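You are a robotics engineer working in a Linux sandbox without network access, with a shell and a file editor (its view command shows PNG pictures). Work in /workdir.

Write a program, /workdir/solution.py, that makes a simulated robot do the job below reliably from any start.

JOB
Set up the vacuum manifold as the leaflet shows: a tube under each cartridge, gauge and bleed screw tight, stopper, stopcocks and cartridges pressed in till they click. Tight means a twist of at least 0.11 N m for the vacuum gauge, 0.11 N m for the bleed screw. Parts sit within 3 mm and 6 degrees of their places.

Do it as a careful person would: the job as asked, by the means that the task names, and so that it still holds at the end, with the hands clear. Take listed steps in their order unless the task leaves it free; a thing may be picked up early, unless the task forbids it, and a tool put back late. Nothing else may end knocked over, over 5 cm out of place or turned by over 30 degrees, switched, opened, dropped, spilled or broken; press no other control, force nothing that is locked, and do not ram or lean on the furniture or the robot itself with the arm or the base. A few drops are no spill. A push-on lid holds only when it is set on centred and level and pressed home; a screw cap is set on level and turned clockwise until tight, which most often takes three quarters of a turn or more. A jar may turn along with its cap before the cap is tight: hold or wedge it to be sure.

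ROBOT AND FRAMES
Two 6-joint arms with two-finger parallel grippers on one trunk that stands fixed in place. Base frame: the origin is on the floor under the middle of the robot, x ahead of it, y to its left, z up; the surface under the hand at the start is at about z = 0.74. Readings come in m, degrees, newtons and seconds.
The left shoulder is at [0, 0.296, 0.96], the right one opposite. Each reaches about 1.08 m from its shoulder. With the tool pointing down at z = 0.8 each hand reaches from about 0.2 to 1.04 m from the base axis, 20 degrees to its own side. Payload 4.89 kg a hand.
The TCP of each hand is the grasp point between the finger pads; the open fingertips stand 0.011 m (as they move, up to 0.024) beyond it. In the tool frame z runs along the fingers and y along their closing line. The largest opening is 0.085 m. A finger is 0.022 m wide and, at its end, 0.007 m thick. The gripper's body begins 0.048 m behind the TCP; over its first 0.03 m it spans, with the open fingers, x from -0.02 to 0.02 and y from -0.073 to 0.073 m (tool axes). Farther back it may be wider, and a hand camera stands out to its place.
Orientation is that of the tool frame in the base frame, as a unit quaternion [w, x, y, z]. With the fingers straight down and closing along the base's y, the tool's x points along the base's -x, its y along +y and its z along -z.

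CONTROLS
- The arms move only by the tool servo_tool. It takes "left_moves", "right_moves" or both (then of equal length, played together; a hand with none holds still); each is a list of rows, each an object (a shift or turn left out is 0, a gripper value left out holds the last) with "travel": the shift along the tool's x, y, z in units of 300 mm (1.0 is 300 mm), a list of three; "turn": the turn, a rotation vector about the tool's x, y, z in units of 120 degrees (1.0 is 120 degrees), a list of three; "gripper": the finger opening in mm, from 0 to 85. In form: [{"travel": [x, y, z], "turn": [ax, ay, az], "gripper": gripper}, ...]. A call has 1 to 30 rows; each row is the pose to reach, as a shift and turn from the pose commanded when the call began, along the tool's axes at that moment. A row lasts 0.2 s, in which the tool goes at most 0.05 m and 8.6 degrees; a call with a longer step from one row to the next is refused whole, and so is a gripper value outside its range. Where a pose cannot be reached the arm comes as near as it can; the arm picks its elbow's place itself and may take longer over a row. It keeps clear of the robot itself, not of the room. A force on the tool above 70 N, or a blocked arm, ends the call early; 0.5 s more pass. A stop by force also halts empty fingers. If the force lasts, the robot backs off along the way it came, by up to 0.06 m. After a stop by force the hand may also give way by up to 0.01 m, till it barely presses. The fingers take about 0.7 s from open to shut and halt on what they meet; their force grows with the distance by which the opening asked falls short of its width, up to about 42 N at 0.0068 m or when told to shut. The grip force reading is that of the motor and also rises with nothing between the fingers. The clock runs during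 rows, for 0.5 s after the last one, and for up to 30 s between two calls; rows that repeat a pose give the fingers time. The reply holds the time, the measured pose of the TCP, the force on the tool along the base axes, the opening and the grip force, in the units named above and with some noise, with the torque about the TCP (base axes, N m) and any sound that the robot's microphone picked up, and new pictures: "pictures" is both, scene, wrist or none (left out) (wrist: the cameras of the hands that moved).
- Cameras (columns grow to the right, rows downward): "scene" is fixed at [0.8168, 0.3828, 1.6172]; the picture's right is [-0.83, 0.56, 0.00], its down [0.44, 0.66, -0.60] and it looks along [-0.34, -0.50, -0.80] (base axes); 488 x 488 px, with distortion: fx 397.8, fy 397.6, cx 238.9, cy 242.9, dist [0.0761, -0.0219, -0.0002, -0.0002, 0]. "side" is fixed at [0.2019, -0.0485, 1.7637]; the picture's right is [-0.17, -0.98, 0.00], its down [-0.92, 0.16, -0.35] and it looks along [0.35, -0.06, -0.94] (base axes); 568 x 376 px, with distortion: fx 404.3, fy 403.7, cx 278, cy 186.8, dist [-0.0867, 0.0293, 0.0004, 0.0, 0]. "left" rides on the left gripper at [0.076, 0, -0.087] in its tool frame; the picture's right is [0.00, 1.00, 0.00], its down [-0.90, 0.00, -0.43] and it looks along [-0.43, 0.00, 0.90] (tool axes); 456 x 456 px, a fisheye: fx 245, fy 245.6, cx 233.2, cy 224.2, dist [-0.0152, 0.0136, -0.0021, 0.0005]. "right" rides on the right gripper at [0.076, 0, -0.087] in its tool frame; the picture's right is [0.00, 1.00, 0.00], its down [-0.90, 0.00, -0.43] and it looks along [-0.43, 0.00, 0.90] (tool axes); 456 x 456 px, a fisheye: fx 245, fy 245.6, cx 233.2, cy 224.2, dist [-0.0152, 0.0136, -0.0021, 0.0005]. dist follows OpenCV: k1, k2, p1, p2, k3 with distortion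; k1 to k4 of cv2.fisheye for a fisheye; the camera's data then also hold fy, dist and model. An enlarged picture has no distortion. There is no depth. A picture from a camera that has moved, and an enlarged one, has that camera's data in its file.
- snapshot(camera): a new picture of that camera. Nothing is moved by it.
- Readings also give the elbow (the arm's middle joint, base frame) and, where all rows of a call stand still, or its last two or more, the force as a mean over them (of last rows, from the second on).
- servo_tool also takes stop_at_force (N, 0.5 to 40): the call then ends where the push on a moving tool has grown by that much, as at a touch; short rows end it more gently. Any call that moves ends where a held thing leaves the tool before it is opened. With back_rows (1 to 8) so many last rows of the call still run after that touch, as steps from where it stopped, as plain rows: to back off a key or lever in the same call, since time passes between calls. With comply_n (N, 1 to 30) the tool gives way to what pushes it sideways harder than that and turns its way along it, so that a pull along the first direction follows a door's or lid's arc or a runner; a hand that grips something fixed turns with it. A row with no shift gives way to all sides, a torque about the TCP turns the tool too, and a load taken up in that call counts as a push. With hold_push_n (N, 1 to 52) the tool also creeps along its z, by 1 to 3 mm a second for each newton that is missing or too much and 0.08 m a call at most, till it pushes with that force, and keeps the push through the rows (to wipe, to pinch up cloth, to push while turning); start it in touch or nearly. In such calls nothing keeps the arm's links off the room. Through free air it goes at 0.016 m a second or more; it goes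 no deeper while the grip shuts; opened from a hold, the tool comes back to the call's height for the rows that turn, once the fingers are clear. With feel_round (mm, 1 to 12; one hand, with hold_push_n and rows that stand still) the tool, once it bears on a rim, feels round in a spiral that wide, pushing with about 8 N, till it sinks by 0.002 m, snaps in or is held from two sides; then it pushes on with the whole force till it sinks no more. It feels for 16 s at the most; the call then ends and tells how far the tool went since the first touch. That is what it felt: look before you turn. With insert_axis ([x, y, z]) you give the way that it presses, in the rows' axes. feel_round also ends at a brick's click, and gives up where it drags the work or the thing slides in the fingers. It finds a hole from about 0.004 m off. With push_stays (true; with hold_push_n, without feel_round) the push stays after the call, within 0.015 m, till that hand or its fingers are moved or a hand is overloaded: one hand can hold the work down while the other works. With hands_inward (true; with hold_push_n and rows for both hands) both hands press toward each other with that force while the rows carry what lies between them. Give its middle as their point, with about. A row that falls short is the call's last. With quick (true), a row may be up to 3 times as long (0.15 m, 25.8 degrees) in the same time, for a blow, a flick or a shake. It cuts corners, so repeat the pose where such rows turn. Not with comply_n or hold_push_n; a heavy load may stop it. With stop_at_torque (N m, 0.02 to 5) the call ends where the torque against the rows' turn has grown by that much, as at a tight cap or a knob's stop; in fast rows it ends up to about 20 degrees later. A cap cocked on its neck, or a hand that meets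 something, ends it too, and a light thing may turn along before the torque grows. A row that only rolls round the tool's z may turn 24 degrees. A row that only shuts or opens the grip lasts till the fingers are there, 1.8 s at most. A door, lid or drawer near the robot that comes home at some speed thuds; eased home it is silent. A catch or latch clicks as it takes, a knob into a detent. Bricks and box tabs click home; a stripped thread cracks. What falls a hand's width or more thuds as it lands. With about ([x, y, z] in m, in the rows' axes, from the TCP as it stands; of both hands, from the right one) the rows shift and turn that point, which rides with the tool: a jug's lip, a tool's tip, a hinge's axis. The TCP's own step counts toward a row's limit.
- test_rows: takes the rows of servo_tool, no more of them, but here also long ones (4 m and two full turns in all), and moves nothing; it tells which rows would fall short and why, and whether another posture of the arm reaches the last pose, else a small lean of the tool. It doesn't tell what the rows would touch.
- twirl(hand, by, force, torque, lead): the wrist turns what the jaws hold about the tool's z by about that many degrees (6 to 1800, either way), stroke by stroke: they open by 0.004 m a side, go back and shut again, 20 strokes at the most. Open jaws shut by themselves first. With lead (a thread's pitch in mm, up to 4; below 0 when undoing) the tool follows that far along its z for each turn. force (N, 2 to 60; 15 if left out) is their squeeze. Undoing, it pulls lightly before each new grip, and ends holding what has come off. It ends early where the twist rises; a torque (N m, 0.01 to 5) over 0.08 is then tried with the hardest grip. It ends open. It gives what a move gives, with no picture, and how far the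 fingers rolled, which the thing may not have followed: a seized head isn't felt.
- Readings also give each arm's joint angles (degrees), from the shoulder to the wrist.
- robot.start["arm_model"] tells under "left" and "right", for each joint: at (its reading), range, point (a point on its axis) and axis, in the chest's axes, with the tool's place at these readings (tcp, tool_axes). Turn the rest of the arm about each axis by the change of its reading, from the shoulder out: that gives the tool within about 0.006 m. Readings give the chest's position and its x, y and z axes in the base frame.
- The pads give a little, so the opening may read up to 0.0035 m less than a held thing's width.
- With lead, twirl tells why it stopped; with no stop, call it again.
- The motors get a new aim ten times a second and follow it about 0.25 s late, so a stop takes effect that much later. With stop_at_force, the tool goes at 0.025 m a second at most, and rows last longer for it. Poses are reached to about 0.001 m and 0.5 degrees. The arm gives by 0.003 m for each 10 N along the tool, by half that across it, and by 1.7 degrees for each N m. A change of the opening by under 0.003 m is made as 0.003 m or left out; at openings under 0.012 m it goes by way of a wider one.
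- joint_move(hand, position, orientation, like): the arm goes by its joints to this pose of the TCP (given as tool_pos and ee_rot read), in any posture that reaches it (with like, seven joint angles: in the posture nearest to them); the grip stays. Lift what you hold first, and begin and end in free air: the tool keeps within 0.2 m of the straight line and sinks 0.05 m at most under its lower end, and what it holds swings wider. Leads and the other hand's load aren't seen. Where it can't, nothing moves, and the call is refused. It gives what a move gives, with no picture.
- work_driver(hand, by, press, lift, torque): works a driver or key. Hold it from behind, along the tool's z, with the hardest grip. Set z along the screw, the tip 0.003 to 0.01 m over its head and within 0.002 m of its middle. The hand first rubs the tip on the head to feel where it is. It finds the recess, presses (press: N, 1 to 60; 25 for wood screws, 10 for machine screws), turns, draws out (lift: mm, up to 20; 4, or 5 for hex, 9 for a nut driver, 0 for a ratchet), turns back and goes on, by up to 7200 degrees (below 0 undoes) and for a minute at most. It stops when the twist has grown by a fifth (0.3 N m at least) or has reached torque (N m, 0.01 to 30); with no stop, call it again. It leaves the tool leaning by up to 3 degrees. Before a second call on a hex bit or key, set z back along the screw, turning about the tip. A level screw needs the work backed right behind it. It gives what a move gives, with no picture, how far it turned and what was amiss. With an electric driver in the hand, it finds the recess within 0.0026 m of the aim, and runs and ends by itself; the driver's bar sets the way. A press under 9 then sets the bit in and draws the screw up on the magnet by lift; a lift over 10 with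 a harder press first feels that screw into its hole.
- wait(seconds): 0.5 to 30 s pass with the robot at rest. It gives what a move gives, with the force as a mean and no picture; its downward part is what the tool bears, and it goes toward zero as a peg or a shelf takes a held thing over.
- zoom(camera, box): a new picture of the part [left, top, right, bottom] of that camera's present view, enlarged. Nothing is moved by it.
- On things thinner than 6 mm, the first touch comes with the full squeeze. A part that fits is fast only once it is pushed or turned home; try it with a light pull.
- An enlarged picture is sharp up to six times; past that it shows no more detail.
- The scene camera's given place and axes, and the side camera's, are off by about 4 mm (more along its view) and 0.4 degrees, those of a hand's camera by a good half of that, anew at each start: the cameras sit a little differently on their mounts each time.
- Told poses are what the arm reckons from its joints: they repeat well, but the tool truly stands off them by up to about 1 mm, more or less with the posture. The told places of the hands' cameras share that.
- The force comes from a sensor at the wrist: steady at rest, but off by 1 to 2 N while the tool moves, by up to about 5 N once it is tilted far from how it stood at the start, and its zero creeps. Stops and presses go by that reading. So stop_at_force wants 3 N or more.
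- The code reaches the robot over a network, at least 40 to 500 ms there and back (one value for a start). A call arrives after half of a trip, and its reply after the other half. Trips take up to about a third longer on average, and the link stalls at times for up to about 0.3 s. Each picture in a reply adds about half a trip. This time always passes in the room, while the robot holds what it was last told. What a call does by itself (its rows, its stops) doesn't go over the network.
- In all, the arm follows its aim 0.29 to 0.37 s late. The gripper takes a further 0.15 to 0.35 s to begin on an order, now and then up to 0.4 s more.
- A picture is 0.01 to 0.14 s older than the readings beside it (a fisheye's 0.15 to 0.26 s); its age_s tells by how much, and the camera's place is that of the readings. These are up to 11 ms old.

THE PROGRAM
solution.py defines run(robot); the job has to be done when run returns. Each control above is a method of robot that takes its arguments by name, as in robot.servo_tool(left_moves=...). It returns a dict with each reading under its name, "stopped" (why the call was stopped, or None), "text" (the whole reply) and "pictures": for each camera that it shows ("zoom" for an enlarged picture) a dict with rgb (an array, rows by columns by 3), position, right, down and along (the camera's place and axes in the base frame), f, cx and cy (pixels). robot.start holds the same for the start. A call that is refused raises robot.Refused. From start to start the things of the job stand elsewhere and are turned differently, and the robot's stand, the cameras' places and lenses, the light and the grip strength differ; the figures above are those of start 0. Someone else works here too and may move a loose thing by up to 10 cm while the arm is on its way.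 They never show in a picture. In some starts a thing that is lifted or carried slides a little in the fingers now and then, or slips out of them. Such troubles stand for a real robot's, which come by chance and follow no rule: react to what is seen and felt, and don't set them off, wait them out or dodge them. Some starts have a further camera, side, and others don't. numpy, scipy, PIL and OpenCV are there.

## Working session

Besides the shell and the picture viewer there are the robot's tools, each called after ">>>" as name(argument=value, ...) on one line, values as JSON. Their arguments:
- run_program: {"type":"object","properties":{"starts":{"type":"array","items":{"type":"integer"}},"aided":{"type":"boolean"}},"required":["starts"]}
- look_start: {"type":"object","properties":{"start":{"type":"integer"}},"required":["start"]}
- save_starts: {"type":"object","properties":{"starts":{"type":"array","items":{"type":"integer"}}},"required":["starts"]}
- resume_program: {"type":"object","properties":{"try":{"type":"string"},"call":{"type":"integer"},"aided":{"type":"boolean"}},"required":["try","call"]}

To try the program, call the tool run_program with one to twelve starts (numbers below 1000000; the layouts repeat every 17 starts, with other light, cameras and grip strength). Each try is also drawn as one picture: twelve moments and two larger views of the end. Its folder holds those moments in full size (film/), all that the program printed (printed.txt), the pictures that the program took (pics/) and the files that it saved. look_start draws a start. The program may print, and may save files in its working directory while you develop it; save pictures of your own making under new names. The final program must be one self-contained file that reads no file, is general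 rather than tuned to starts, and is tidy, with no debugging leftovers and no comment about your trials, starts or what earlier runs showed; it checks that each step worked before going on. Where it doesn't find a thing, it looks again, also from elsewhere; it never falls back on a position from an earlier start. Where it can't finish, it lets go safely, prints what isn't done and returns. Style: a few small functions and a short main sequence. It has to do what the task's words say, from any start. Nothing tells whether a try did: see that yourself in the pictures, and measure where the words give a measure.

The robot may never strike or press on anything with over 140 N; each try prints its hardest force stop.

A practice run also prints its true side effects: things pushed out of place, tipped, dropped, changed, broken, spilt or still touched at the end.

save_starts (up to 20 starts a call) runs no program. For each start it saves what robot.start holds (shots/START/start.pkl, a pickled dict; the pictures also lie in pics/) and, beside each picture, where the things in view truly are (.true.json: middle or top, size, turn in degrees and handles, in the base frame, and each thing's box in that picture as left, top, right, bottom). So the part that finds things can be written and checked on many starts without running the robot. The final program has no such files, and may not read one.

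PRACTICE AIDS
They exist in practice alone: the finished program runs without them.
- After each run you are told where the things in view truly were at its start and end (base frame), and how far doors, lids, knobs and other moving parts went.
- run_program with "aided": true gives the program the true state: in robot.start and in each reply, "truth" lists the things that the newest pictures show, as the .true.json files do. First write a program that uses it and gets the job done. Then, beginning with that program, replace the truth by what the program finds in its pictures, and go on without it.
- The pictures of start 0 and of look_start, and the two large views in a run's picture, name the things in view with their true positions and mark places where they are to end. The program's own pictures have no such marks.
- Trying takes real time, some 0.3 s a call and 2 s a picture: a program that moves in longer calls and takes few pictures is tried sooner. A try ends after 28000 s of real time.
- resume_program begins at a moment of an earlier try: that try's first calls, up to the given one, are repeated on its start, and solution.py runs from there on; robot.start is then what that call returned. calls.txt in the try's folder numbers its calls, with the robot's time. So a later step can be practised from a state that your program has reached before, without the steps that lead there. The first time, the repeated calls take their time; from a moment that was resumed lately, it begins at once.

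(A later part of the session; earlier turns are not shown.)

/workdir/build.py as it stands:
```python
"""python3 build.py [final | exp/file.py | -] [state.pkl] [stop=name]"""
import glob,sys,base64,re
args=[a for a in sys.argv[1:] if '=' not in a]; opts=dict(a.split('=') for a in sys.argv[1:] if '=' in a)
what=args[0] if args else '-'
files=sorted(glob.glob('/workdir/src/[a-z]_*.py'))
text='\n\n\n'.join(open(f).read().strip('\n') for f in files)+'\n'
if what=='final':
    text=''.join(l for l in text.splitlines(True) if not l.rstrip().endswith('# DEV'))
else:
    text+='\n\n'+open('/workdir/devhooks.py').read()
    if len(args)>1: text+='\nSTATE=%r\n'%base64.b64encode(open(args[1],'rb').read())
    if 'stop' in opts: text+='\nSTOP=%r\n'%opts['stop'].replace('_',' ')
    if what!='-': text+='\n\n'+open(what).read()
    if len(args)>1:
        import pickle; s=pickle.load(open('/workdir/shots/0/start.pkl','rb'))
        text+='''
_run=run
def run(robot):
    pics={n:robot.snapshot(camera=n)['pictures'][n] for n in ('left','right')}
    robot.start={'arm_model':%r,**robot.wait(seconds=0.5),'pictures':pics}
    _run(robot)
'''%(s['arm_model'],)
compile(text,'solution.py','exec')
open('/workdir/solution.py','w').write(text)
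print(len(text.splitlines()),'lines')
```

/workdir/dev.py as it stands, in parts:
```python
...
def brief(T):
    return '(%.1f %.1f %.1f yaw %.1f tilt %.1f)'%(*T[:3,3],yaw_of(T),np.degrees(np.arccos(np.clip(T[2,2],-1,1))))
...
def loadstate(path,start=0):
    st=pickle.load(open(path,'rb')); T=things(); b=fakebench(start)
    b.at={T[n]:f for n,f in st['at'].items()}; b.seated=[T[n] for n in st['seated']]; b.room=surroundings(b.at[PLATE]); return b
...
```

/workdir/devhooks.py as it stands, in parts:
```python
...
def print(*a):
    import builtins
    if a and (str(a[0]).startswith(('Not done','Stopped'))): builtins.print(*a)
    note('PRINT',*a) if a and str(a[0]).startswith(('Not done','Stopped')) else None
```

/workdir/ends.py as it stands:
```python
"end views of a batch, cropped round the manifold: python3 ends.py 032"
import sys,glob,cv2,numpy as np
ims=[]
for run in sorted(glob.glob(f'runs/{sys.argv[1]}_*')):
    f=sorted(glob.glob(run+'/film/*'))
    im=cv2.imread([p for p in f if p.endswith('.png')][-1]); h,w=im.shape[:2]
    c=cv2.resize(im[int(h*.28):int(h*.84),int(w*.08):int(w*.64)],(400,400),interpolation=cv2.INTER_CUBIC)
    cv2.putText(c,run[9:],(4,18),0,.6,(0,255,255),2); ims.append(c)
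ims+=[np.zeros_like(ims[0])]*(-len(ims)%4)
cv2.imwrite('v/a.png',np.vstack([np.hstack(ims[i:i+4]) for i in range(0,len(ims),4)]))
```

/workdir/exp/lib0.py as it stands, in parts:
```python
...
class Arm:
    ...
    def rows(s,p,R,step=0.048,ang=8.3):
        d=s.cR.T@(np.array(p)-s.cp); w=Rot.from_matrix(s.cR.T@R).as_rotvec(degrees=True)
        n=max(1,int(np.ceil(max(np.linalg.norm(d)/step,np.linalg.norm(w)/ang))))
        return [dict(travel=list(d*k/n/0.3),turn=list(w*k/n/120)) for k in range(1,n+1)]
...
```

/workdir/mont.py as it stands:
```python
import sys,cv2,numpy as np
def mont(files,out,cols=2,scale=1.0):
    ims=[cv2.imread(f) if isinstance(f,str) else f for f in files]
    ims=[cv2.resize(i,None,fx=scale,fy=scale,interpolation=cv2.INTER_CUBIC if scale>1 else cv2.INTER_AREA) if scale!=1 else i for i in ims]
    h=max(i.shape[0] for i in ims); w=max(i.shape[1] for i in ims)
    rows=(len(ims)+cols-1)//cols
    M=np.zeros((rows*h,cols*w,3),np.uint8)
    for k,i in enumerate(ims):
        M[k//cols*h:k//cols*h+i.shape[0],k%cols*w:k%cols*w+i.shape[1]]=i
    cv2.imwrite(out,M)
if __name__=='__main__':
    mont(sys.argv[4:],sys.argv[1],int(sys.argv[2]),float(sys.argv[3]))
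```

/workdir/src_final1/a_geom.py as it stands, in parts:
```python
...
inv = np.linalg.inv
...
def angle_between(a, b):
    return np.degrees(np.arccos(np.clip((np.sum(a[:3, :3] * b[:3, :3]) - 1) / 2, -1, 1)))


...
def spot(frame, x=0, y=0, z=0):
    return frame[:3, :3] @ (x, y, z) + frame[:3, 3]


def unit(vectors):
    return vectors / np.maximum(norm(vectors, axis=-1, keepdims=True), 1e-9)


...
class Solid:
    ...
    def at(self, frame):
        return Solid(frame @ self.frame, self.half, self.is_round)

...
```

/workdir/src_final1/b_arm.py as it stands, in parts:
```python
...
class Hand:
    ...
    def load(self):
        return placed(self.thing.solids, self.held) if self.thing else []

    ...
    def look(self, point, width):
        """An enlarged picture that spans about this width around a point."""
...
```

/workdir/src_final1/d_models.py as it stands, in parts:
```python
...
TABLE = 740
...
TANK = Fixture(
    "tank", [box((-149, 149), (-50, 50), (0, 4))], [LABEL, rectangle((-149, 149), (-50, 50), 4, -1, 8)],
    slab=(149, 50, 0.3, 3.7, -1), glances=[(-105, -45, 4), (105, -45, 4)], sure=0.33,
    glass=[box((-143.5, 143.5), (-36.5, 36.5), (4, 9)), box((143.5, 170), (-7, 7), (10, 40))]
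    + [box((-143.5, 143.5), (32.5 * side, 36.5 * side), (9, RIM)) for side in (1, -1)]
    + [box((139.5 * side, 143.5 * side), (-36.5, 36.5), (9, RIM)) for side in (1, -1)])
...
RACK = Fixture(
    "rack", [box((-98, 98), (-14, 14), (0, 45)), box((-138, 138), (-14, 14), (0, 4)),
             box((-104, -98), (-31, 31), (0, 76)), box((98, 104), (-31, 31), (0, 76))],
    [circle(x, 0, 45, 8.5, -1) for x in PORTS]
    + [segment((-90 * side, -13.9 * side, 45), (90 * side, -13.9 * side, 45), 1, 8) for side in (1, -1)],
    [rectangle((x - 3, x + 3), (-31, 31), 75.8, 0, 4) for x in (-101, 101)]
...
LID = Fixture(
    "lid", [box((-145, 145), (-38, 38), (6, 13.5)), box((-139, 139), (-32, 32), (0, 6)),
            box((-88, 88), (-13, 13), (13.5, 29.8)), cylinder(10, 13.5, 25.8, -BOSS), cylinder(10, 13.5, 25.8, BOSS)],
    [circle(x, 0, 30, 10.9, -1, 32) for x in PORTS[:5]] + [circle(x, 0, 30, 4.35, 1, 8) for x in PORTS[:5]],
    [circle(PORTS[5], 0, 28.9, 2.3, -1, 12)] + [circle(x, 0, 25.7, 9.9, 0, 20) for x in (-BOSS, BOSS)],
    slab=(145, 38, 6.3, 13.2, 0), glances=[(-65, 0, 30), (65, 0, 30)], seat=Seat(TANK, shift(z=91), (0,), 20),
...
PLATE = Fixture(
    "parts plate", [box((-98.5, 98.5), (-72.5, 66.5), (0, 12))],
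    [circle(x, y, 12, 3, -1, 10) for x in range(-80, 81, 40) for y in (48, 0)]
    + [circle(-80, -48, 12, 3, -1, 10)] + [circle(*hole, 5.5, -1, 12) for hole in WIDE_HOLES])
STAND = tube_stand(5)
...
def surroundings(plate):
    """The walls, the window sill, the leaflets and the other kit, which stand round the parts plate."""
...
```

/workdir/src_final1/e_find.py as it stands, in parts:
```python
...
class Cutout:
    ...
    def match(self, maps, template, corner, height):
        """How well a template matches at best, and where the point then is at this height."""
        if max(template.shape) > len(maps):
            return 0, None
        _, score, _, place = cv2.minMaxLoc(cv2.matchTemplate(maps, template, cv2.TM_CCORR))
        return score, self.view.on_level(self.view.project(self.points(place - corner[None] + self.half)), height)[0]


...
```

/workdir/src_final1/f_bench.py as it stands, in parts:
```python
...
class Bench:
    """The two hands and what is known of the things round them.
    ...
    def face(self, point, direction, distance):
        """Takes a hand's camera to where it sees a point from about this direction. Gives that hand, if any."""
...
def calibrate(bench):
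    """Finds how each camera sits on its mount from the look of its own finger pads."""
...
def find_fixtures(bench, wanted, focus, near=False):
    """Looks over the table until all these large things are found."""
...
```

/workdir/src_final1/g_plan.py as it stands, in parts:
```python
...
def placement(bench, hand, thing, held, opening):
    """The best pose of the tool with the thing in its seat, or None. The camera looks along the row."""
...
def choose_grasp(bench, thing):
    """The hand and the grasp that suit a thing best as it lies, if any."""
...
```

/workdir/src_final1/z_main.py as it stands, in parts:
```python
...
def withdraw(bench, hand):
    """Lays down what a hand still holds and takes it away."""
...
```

```bash
cd /workdir; python3 ends.py 038; python3 - <<'EOF'
import glob,json
for s in range(17):
    for f in glob.glob(f'/workdir/shots/{s}/pics/*scene*.true.json'):
        d=json.load(open(f))
        for t in d['things']:
            if 'rack' in t['name']: print(s,{k:v for k,v in t.items() if k!='box'})
EOF
```

```text
0 {'name': 'collection rack', 'centre': [0.723, -0.024, 0.778], 'size': [0.276, 0.062, 0.076], 'yaw': -91.0, 'tilt': 0, 'foot_top_z': [0.74, 0.816]}
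1 {'name': 'collection rack', 'centre': [0.73, -0.03, 0.778], 'size': [0.276, 0.062, 0.076], 'yaw': -90.0, 'tilt': 0, 'foot_top_z': [0.74, 0.816]}
2 {'name': 'collection rack', 'centre': [0.769, -0.056, 0.778], 'size': [0.276, 0.062, 0.076], 'yaw': -93.0, 'tilt': 0, 'foot_top_z': [0.74, 0.816]}
3 {'name': 'collection rack', 'centre': [0.816, -0.02, 0.778], 'size': [0.276, 0.062, 0.076], 'yaw': -88.0, 'tilt': 0, 'foot_top_z': [0.74, 0.816]}
4 {'name': 'collection rack', 'centre': [0.735, 0.04, 0.778], 'size': [0.276, 0.062, 0.076], 'yaw': -86.0, 'tilt': 0, 'foot_top_z': [0.74, 0.816]}
5 {'name': 'collection rack', 'centre': [0.819, -0.006, 0.778], 'size': [0.276, 0.062, 0.076], 'yaw': 42.0, 'tilt': 0, 'foot_top_z': [0.74, 0.816]}
6 {'name': 'collection rack', 'centre': [0.78, -0.03, 0.778], 'size': [0.276, 0.062, 0.076], 'yaw': -90.0, 'tilt': 0, 'foot_top_z': [0.74, 0.816]}
7 {'name': 'collection rack', 'centre': [0.83, -0.03, 0.778], 'size': [0.276, 0.062, 0.076], 'yaw': -90.0, 'tilt': 0, 'foot_top_z': [0.74, 0.816]}
8 {'name': 'collection rack', 'centre': [0.822, -0.013, 0.778], 'size': [0.276, 0.062, 0.076], 'yaw': -90.0, 'tilt': 0, 'foot_top_z': [0.74, 0.816]}
9 {'name': 'collection rack', 'centre': [0.721, 0.026, 0.778], 'size': [0.276, 0.062, 0.076], 'yaw': -88.0, 'tilt': 0, 'foot_top_z': [0.74, 0.816]}
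10 {'name': 'collection rack', 'centre': [0.83, -0.03, 0.778], 'size': [0.276, 0.062, 0.076], 'yaw': -90.0, 'tilt': 0, 'foot_top_z': [0.74, 0.816]}
11 {'name': 'collection rack', 'centre': [0.813, -0.053, 0.778], 'size': [0.276, 0.062, 0.076], 'yaw': -89.0, 'tilt': 0, 'foot_top_z': [0.74, 0.816]}
12 {'name': 'collection rack', 'centre': [0.83, -0.03, 0.778], 'size': [0.276, 0.062, 0.076], 'yaw': -90.0, 'tilt': 0, 'foot_top_z': [0.74, 0.816]}
13 {'name': 'collection rack', 'centre': [0.852, 0.006, 0.778], 'size': [0.276, 0.062, 0.076], 'yaw': -92.0, 'tilt': 0, 'foot_top_z': [0.74, 0.816]}
14 {'name': 'collection rack', 'centre': [0.827, 0.004, 0.778], 'size': [0.276, 0.062, 0.076], 'yaw': -89.0, 'tilt': 0, 'foot_top_z': [0.74, 0.816]}
15 {'name': 'collection rack', 'centre': [0.926, -0.037, 0.778], 'size': [0.276, 0.062, 0.076], 'yaw': -89.0, 'tilt': 0, 'foot_top_z': [0.74, 0.816]}
16 {'name': 'collection rack', 'centre': [0.726, -0.018, 0.778], 'size': [0.276, 0.062, 0.076], 'yaw': -87.0, 'tilt': 0, 'foot_top_z': [0.74, 0.816]}
```

View /workdir/v/a.png

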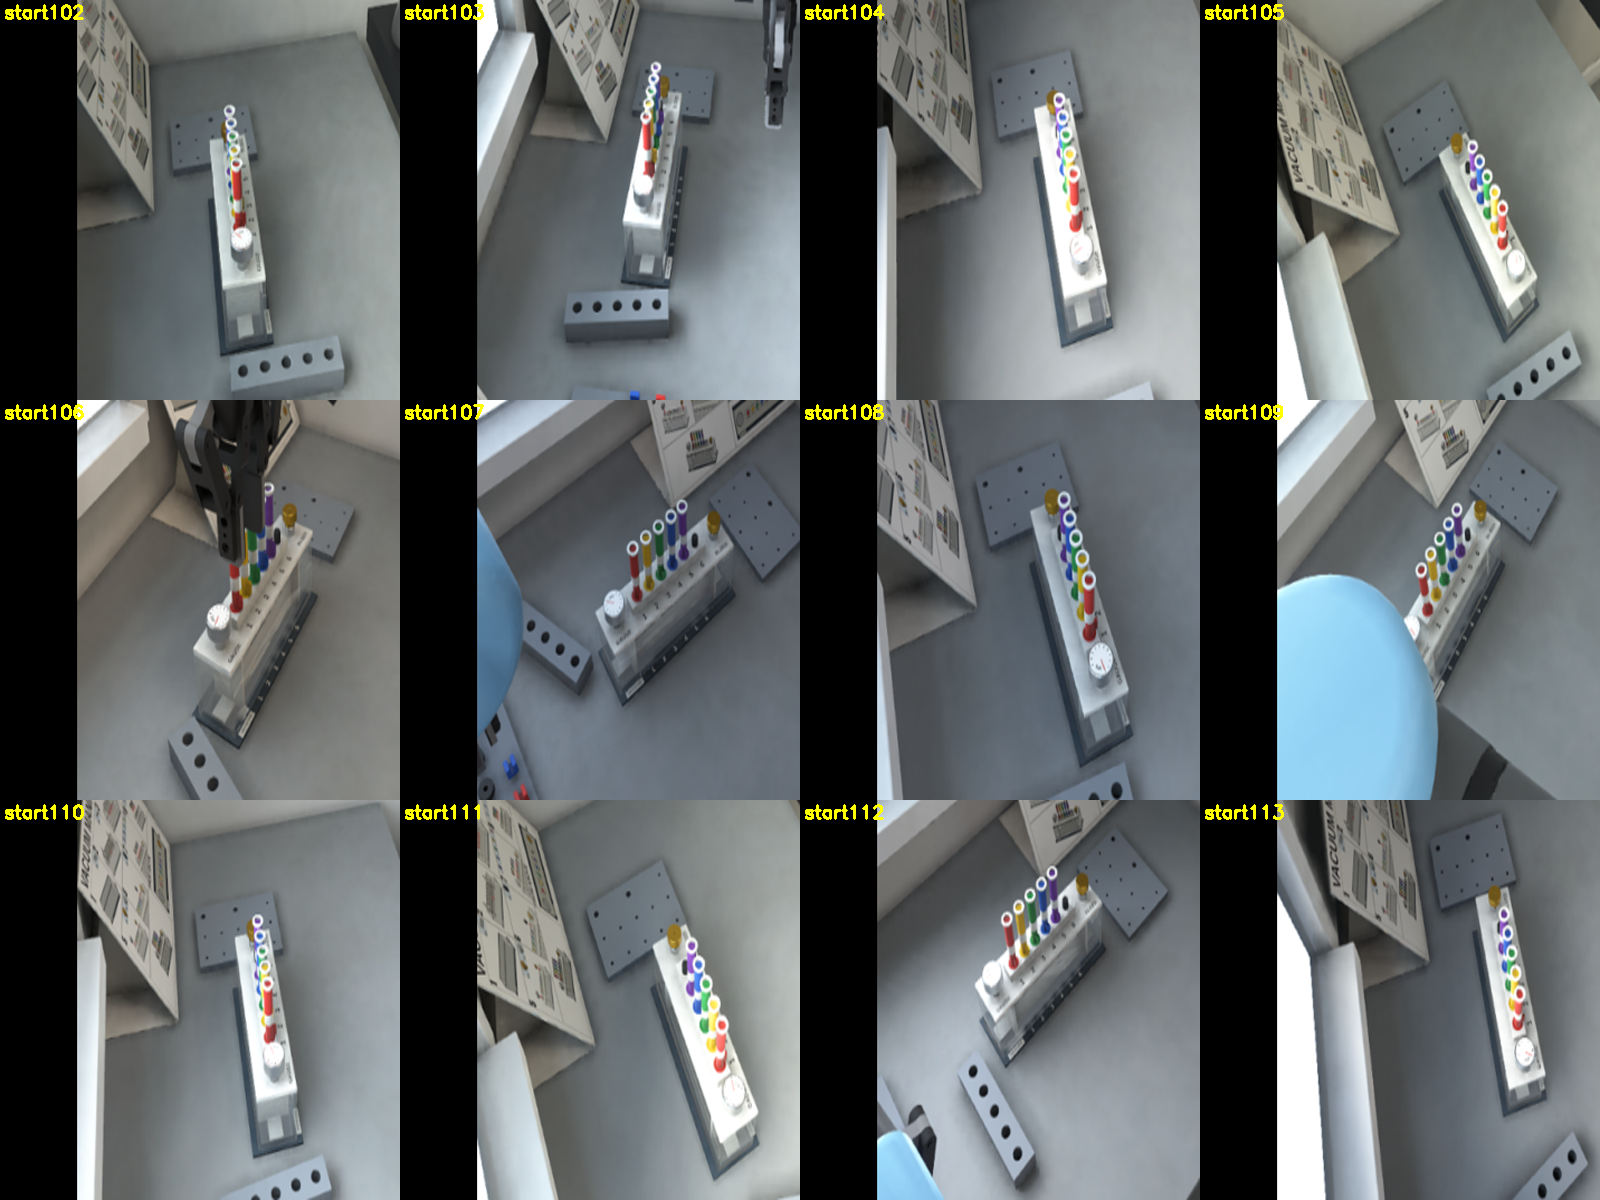

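```bash
cd /workdir; ls v pics | head -80
```

```text
pics:

v:
a.png
a1.png
b.png
c.png
final1.py
mounts.pkl
s0_left.png
s0_right.png
s0_scene.png
s0_side.png
s71.pkl
```

```bash
cd /workdir && cat > exp/leaf.py <<'EOF'
def run(robot):
    bench = Bench(robot)
    calibrate(bench)
    find_fixtures(bench, [PLATE], np.array([830, -400, TABLE]))
    bench.room = surroundings(bench.at[PLATE])
    plate = bench.at[PLATE]
    find_fixtures(bench, [TANK, RACK, LID, STAND], plate[:3, 3] + (0, 330, 0))
    for d in ((0,0,-1),(0.7,0,-1),(-0.5,0,-1)):
        h=bench.face(spot(bench.at[RACK],z=30), unit(np.array(d,float)), 260)
        if h: h.look(spot(bench.at[RACK],z=30), 300)
    p=plate[:3,3]+(146+0.5*170,-60,0.866*170)
    h=bench.face(p, unit(np.array([1,0,-0.7])), 330)
    if h:
        h.look(p,440)
        for dy in (105,-105):
            for s in (70,-60): h.look(p+(0.5*s,dy,0.866*s),215)
    for hand in bench.hands: withdraw(bench, hand)
EOF
python3 build.py exp/leaf.py; ls runs/00*/pics 2>/dev/null | head -5; ls runs | head -20
```

```text
2033 lines
runs/002_start0/pics:
000_left.json
000_left.png
000_right.json
000_right.png
002_start0
003_start0
005_start13
006_start1
006_start11
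006_start12
006_start14
006_start15
006_start16
006_start4
006_start5
006_start8
007_start4
008_start0
008_start12
008_start3
008_start4
008_start7
009_start0
009_start4
```

>>> run_program(starts=[0], aided=true)

```text
start 0: the program ran to its end; ended at 46 s after 26 calls; force stops 0; side effects: none; picture: runs/039_start0/film.png
truly, at the start (base frame, m): manifold tank middle [0.616, -0.025, 0.788], turned -92.0 degrees; collection rack middle [0.723, -0.024, 0.778], turned -91.0 degrees; manifold lid middle [0.498, -0.024, 0.755], turned -87.0 degrees; collection tube middle [0.484, 0.203, 0.781], turned -93.0 degrees; collection tube middle [0.522, 0.201, 0.781], turned -93.0 degrees; collection tube middle [0.56, 0.198, 0.781], turned -93.0 degrees; collection tube middle [0.598, 0.196, 0.781], turned -93.0 degrees; collection tube middle [0.636, 0.194, 0.781], turned -93.0 degrees; red stopcock middle [0.752, -0.328, 0.745], turned -109.0 degrees; red cartridge middle [0.448, -0.382, 0.749], turned -104.0 degrees; yellow stopcock middle [0.408, -0.158, 0.745], turned 19.0 degrees; yellow cartridge middle [0.814, -0.105, 0.749], turned -107.0 degrees; green stopcock middle [0.742, -0.437, 0.745], turned 43.0 degrees; green cartridge middle [0.532, -0.228, 0.749], turned -171.0 degrees; blue stopcock middle [0.576, -0.449, 0.745], turned 83.0 degrees; blue cartridge middle [0.727, -0.219, 0.749], turned 52.0 degrees
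truly, at the end (base frame, m): manifold tank middle [0.616, -0.025, 0.788], turned -92.0 degrees; collection rack middle [0.723, -0.024, 0.778], turned -91.0 degrees; manifold lid middle [0.498, -0.024, 0.755], turned -87.0 degrees; collection tube middle [0.484, 0.203, 0.781], turned -93.0 degrees; collection tube middle [0.522, 0.201, 0.781], turned -93.0 degrees; collection tube middle [0.56, 0.198, 0.781], turned -93.0 degrees; collection tube middle [0.598, 0.196, 0.781], turned -93.0 degrees; collection tube middle [0.636, 0.194, 0.781], turned -93.0 degrees; red stopcock middle [0.752, -0.328, 0.745], turned -109.0 degrees; red cartridge middle [0.448, -0.382, 0.749], turned -104.0 degrees; yellow stopcock middle [0.408, -0.158, 0.745], turned 19.0 degrees; yellow cartridge middle [0.814, -0.105, 0.749], turned -107.0 degrees; green stopcock middle [0.742, -0.437, 0.745], turned 43.0 degrees; green cartridge middle [0.532, -0.228, 0.749], turned -171.0 degrees; blue stopcock middle [0.576, -0.449, 0.745], turned 83.0 degrees; blue cartridge middle [0.727, -0.219, 0.749], turned 52.0 degrees
```

```bash
cd /workdir && cp v/final1.py solution.py && python3 - <<'EOF'
import glob,cv2,numpy as np
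fs=sorted(glob.glob('runs/039_start0/pics/*_zoom.png'))
print(fs[-8:])
ims=[cv2.resize(cv2.imread(f),(520,520),interpolation=cv2.INTER_CUBIC) for f in fs[-8:]]
ims=[(255*(i/255.)**0.75).astype(np.uint8) for i in ims]
ims+= [np.zeros_like(ims[0])]
cv2.imwrite('v/a.png',np.vstack([np.hstack(ims[k:k+3]) for k in (0,3,6)]))
EOF
```

```text
['runs/039_start0/pics/017_zoom.png', 'runs/039_start0/pics/020_zoom.png', 'runs/039_start0/pics/022_zoom.png', 'runs/039_start0/pics/026_zoom.png', 'runs/039_start0/pics/027_zoom.png', 'runs/039_start0/pics/029_zoom.png', 'runs/039_start0/pics/030_zoom.png', 'runs/039_start0/pics/031_zoom.png']
```

View /workdir/v/a.png

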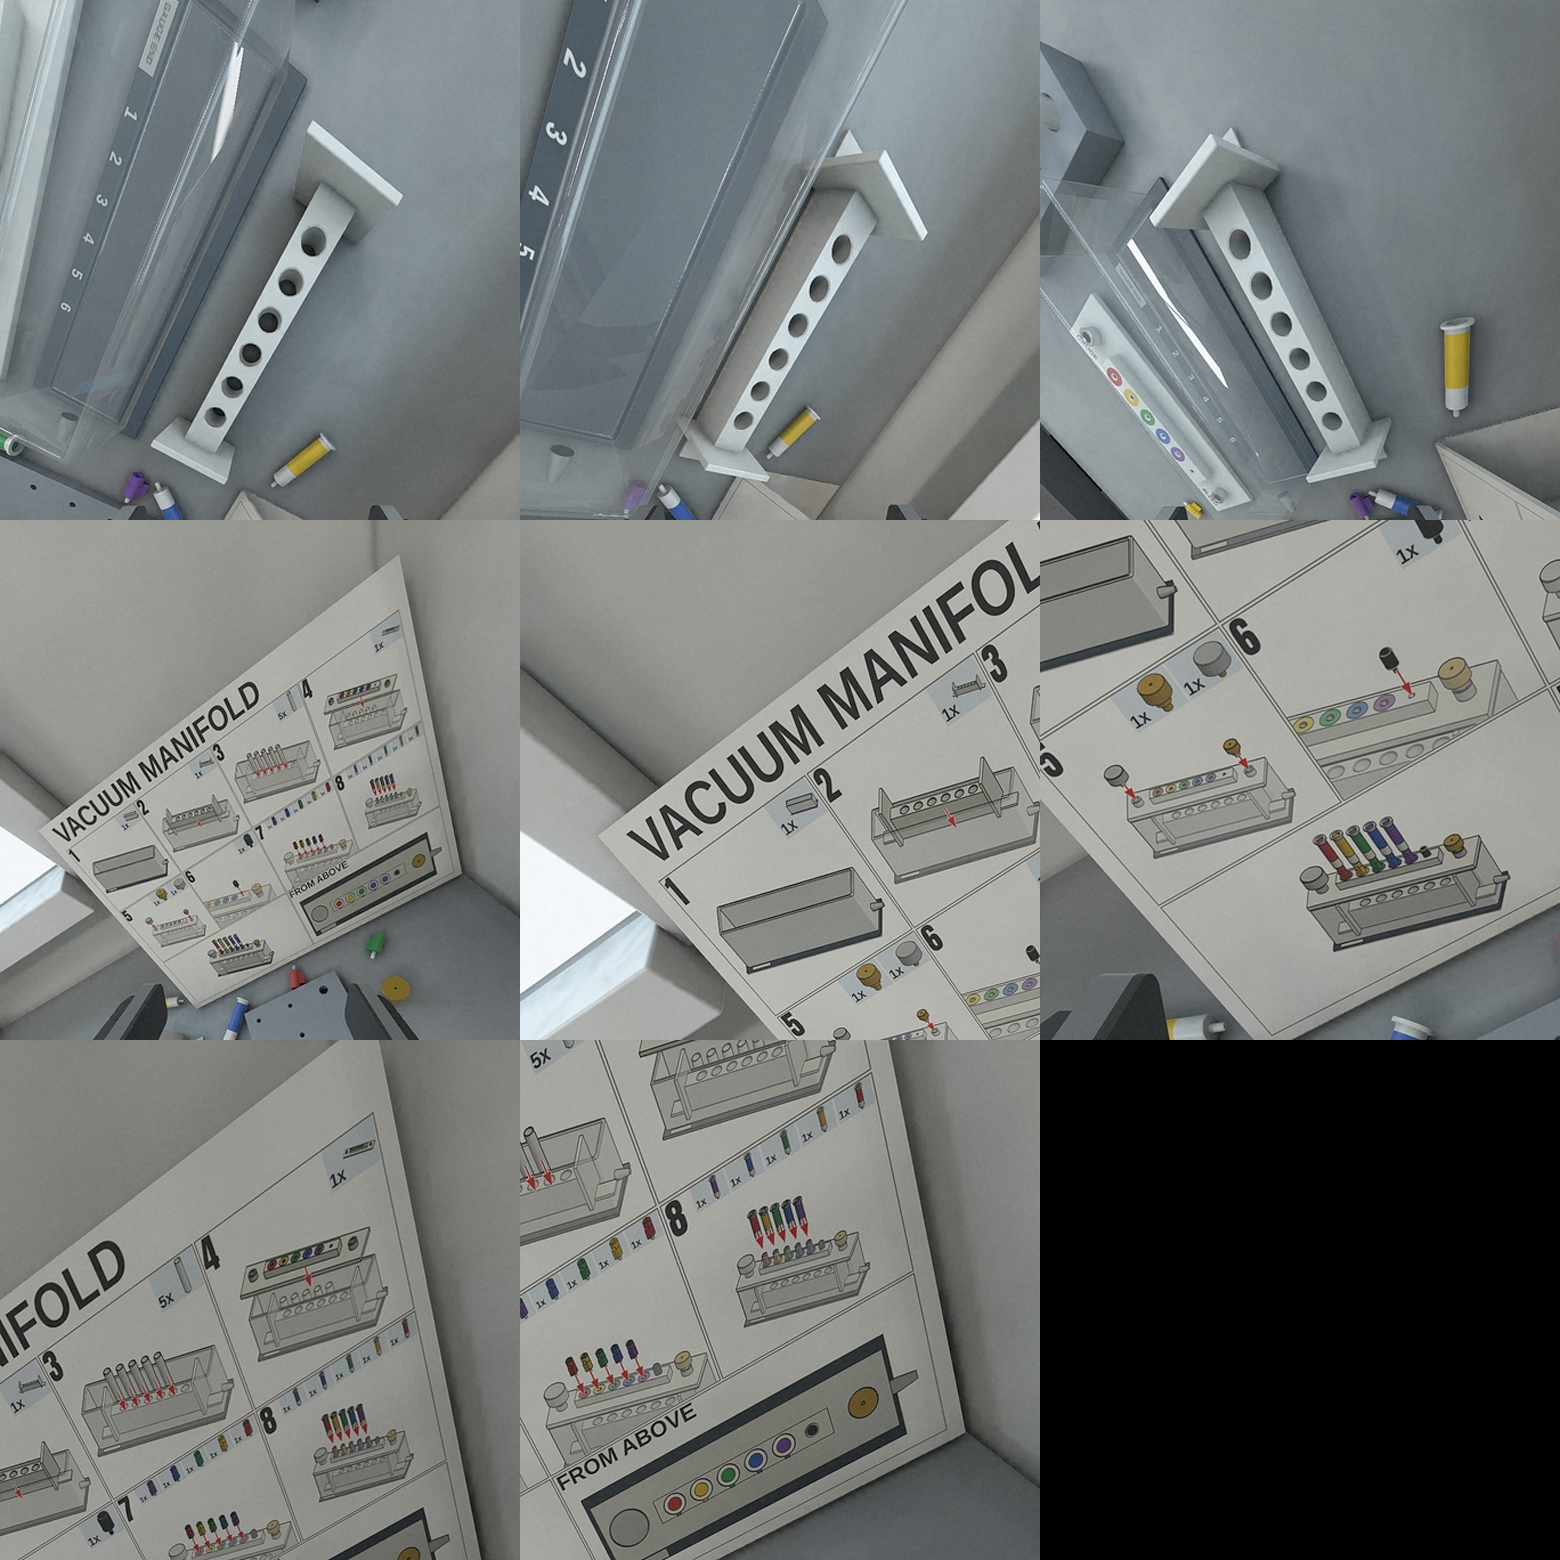

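```bash
cd /workdir && cat > t_tmp.py <<'EOF'
from dev import *
import dev
seen=set()
for p in sorted(glob.glob('runs/03[0-3]_start*/state_rack.pkl'),reverse=True):
    s=int(p.split('start')[1].split('/')[0])
    if s%17 in seen: continue
    seen.add(s%17)
    b=loadstate(p,s); f=b.at[RACK]
    hand,g=choose_grasp(b,RACK)
    if not hand: print(s%17,'none'); continue
    tool=f@g.pose; goal=placement(b,hand,RACK,inv(g.pose),g.opening)
    end=goal@inv(g.pose)
    print('L%d'%(s%17),hand.name,'grasp',brief(tool),'seat',brief(goal),'rack turns %.0f'%angle_between(f,end))
EOF
timeout 400 python3 t_tmp.py | sort -V
```

```text
L0 right grasp (720.4 -124.7 817.2 yaw 178.9 tilt 180.0) seat (612.8 -116.1 826.2 yaw 178.6 tilt 180.0) rack turns 0
L1 right grasp (729.1 -130.4 817.2 yaw -179.9 tilt 180.0) seat (630.8 -122.9 826.2 yaw 179.9 tilt 180.0) rack turns 0
L2 right grasp (763.1 -155.6 817.2 yaw 177.0 tilt 180.0) seat (664.6 -191.1 826.2 yaw -179.9 tilt 180.0) rack turns 3
L3 right grasp (819.0 -121.1 817.2 yaw -177.6 tilt 180.0) seat (711.1 -136.0 826.2 yaw -178.2 tilt 180.0) rack turns 1
L4 left grasp (726.8 142.0 817.2 yaw -175.7 tilt 180.0) seat (597.8 88.1 826.2 yaw 177.0 tilt 180.0) rack turns 7
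L5 right grasp (743.2 -72.1 817.2 yaw 131.7 tilt 180.0) seat (609.0 -131.9 826.2 yaw 178.7 tilt 180.0) rack turns 47
L6 right grasp (778.8 -128.5 817.2 yaw 179.8 tilt 180.0) seat (664.0 -140.6 826.2 yaw 179.9 tilt 180.0) rack turns 0
L7 right grasp (830.6 -130.1 817.2 yaw 179.7 tilt 180.0) seat (716.6 -123.3 826.2 yaw -178.5 tilt 180.0) rack turns 2
L8 right grasp (820.0 -113.2 817.2 yaw 179.5 tilt 180.0) seat (713.9 -140.5 826.2 yaw 179.8 tilt 180.0) rack turns 0
L9 left grasp (716.4 127.8 817.2 yaw -178.1 tilt 180.0) seat (610.0 61.9 826.2 yaw 178.7 tilt 180.0) rack turns 3
L10 right grasp (829.3 -128.9 817.2 yaw 179.9 tilt 180.0) seat (714.4 -139.7 826.2 yaw 179.9 tilt 180.0) rack turns 0
L11 right grasp (813.9 -154.0 817.2 yaw -179.5 tilt 180.0) seat (668.7 -186.0 826.2 yaw 178.6 tilt 180.0) rack turns 2
L12 right grasp (830.9 -130.0 817.2 yaw -180.0 tilt 180.0) seat (709.3 -145.9 826.2 yaw -178.2 tilt 180.0) rack turns 2
L13 left grasp (854.2 109.4 817.2 yaw 177.7 tilt 180.0) seat (713.0 60.1 826.2 yaw -179.9 tilt 180.0) rack turns 2
L14 left grasp (827.2 105.8 817.2 yaw -179.5 tilt 180.0) seat (725.9 77.6 826.2 yaw -178.9 tilt 180.0) rack turns 1
L15 right grasp (920.6 -138.2 816.4 yaw -178.9 tilt 165.0) seat (813.7 -114.9 825.4 yaw -178.2 tilt 165.0) rack turns 1
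L16 right grasp (729.9 -119.0 817.2 yaw -177.1 tilt 180.0) seat (613.7 -141.1 826.2 yaw 179.8 tilt 180.0) rack turns 3
```

```bash
cd /workdir && for f in runs/03[23]_start*/log.txt; do s=$(echo $f | sed 's/.*start\([0-9]*\).*/\1/'); echo "L$((s%17)) S$s $(grep -m2 '^## plan rack' $f | tail -1 | cut -c9-120) | $(grep -m1 -B1 '^## touch rack' $f | head -1 | grep -o '(.*)' | head -1 | cut -c1-50)"; done | sort -V
```

```text
L0 S68 rack right seat w 6 less 0 room 48.50 (719.9 -125.7 818.1 yaw 178.6 tilt 180.0) | (614.3 -111.7 901.1 yaw 178.6 tilt 176.7)
L0 S85 rack right seat w 6 less 0 room 50.73 (720.1 -125.6 818.3 yaw 179.0 tilt 180.0) | (613.4 -111.1 899.4 yaw 178.5 tilt 177.1)
L1 S52 rack right seat w 6 less 0 room 42.99 (729.6 -131.5 817.9 yaw 179.8 tilt 180.0) | (632.8 -118.6 899.2 yaw 179.9 tilt 177.2)
L1 S69 rack right seat w 6 less 0 room 41.56 (728.9 -131.5 817.5 yaw -180.0 tilt 180.0) | (631.9 -118.4 898.7 yaw 180.0 tilt 177.2)
L2 S70 rack right seat w 6 less 0 room 40.73 (762.9 -158.6 817.2 yaw 176.8 tilt 180.0) | (663.6 -188.8 919.5 yaw -180.0 tilt 176.4) gap 7.5
L2 S87 rack right seat w 6 less 0 room 40.31 (762.9 -157.1 817.6 yaw 177.0 tilt 180.0) | (664.3 -186.8 900.4 yaw -179.9 tilt 176.7)
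L3 S71 rack left seat w 6 less 0 room 50.26 (811.4 81.6 818.4 yaw -177.8 tilt 180.0) | (706.4 64.4 899.7 yaw -178.3 tilt 177.4)
L4 S55 rack right seat w 6 less 0 room 39.38 (770.7 -103.9 817.2 yaw -176.2 tilt 180.0) | (588.6 -108.7 898.8 yaw 177.3 tilt 177.1)
L5 S39 rack right seat w 6 less 0 room 49.23 (743.3 -72.6 817.1 yaw 131.8 tilt 180.0) | (608.8 -127.1 899.9 yaw 179.0 tilt 177.1)
L6 S40 rack right seat w 6 less 0 room 45.87 (778.5 -131.1 818.8 yaw 179.8 tilt 180.0) | (663.0 -135.9 901.0 yaw -179.9 tilt 177.1)
L7 S58 rack right seat w 6 less 0 room 39.96 (831.0 -132.1 818.7 yaw -0.1 tilt 180.0) | (709.3 75.4 899.4 yaw -179.0 tilt 177.3)
L7 S75 rack right seat w 6 less 0 room 41.10 (830.6 -131.2 817.0 yaw -0.3 tilt 180.0) | (709.4 76.5 898.4 yaw -178.5 tilt 177.1)
L8 S59 rack right seat w 6 less 0 room 50.93 (821.6 -113.6 818.6 yaw -0.5 tilt 180.0) | (714.1 56.8 899.1 yaw 179.5 tilt 177.0)
L9 S60 rack right seat w 6 less 0 room 58.78 (723.8 -75.8 817.9 yaw -178.1 tilt 180.0) | (600.4 -86.5 914.9 yaw 177.9 tilt 176.9) gap 6.1 F
L10 S44 rack right seat w 6 less 0 room 39.88 (830.6 -130.4 817.2 yaw -0.1 tilt 180.0) | (714.4 56.8 898.1 yaw 179.7 tilt 177.4)
L11 S62 rack right seat w 6 less 0 room 44.69 (814.4 -154.5 817.0 yaw -179.6 tilt 180.0) | (667.9 -180.2 898.9 yaw 177.9 tilt 177.1)
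L11 S79 rack right seat w 6 less 0 room 44.72 (812.4 -155.5 819.3 yaw -179.5 tilt 180.0) | (666.8 -180.0 901.3 yaw 178.6 tilt 176.9)
L12 S46 rack right seat w 6 less 0 room 39.65 (830.7 -131.7 816.7 yaw -0.0 tilt 180.0) | (700.8 50.7 910.1 yaw -179.3 tilt 179.4) gap 6.3 F
L13 S47 rack right seat w 6 less 0 room 46.97 (848.4 -93.7 819.9 yaw -2.2 tilt 180.0) | (714.0 57.5 906.0 yaw 179.9 tilt 177.0) gap 5.9 F[
L14 S48 rack right seat w 6 less 0 room 45.60 (829.9 -98.1 819.0 yaw 0.7 tilt 180.0) | (723.0 75.1 899.4 yaw -179.3 tilt 176.6)
L14 S65 rack right seat w 6 less 0 room 42.20 (828.2 -97.7 815.8 yaw 0.4 tilt 180.0) | (722.7 76.3 897.0 yaw -178.9 tilt 177.2)
L15 S66 rack left seat w 6 less 0 room 38.31 (917.4 63.0 816.0 yaw -179.1 tilt 165.0) | (808.3 83.5 899.0 yaw -179.3 tilt 164.4)
L16 S67 rack right seat w 6 less 0 room 57.76 (729.6 -120.3 819.2 yaw -177.0 tilt 180.0) | (612.8 -136.0 901.0 yaw -179.9 tilt 177.1)
L16 S84 rack right seat w 6 less 0 room 58.47 (730.2 -119.1 817.4 yaw -177.3 tilt 180.0) | (614.5 -136.7 911.5 yaw 179.8 tilt 175.4) gap 6.1 
```

```bash
cd /workdir && cat > t_cart.py <<'EOF'
import glob,re,collections
C=collections.Counter(); rows=[]
for f in sorted(glob.glob('runs/03[1-3]_start*/log.txt')):
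    cur=None; t=[]; info={}
    def flush():
        if t:
            n=len([x for x in t if x[0]=='t']); 
            C[cur,min(n,4)]+=1
            if n>1: rows.append((f.split('/')[1],cur,info.get('use'),info.get('held'),info.get('lid'),' '.join(x[1] for x in t)))
    for l in open(f):
        if not l.startswith('##'): continue
        m=re.match(r'## plan (\w+) cartridge (\w+ \w+)',l)
        if m: use=m[2]; nxt=use
        m=re.match(r'## carrier lid (\S+) .*?(d\[.*?\])',l)
        if m: flush(); t=[]; info={'lid':m[1],'use':globals().get('nxt')}
        m=re.match(r'## held (\w+) cartridge (.*) gap',l)
        if m: cur=m[1]; info['held']=m[2]
        m=re.match(r'## touch \w+ cartridge (\S+)',l)
        if m: t.append(('t','%.1f'%float(m[1])))
        m=re.match(r'## pressed \w+ cartridge (\d+) (\S+) (\w+)',l)
        if m: t.append(('p','>%.1f%s'%(float(m[2]),'!' if m[3]=='True' else '')))
    flush()
for c in ('red','yellow','green','blue','purple'): print(c,[C[c,n] for n in (1,2,3,4)])
for r in rows: print(*r)
EOF
python3 t_cart.py
```

```text
red [30, 0, 1, 1]
yellow [29, 0, 2, 0]
green [31, 0, 0, 0]
blue [30, 1, 1, 0]
purple [27, 1, 3, 1]
031_start29 blue right seat 0.51 0.51 d[-0.1 -0.0 0.4 | 0.0 0.1 0.0] 0.76 7.9 >7.5 -0.4 >-0.9 >-0.9 >-1.0
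031_start29 purple left seat 0.53 0.53 d[0.1 0.0 -0.1 | 0.0 -0.3 0.0] 0.67 9.8 >9.2 9.9 >0.2!
032_start39 yellow right pass 0.50 0.50 d[0.1 -0.0 -0.9 | 0.0 0.0 -0.0] 0.85 8.0 >7.9 7.9 >7.7 6.0 >-1.3!
032_start48 blue right pass 0.50 0.50 d[0.2 -0.0 0.9 | -0.0 0.1 0.0] 0.83 8.6 >8.5 8.8 >8.3 8.6 >-0.7!
032_start52 red left seat 0.43 0.43 d[-0.1 -0.0 0.3 | -0.0 -0.0 -0.0] 0.85 8.0 >7.8 8.1 >8.0 5.7 >-1.4!
032_start52 purple right pass 0.41 0.42 d[0.3 0.5 2.8 | -2.8 0.5 -0.0] 0.84 11.9 >11.8 11.8 >11.7 9.7 >2.6!
032_start68 purple right pass 0.45 0.49 d[-0.3 -0.0 2.6 | -3.1 -0.1 -0.0] 0.78 11.8 >11.7 12.2 9.5 >2.7!
033_start85 red right seat 0.46 0.46 d[0.4 -0.0 -0.3 | -0.0 -0.7 0.0] 0.85 8.2 >8.0 8.2 >8.1 8.1 >7.8 8.2 >7.8 8.2 >7.8 -0.2 >-0.6 >-0.6 >-0.8
033_start85 yellow left pass 0.39 0.46 d[0.3 0.5 2.7 | -2.3 0.3 -0.0] 0.83 12.0 12.0 9.8 >2.7!
033_start85 purple right pass 0.39 0.41 d[-0.2 0.6 2.6 | -2.5 -0.0 -0.0] 0.79 9.9 >6.8 12.1 8.7 >6.8 11.4 >7.0 12.0 12.1 12.0 11.9 >11.8 12.2
033_start85 purple right pass 0.52 0.52 d[0.0 0.0 0.2 | 0.0 -0.2 -0.0] 0.81 12.5 12.4 9.4 >4.0!
```

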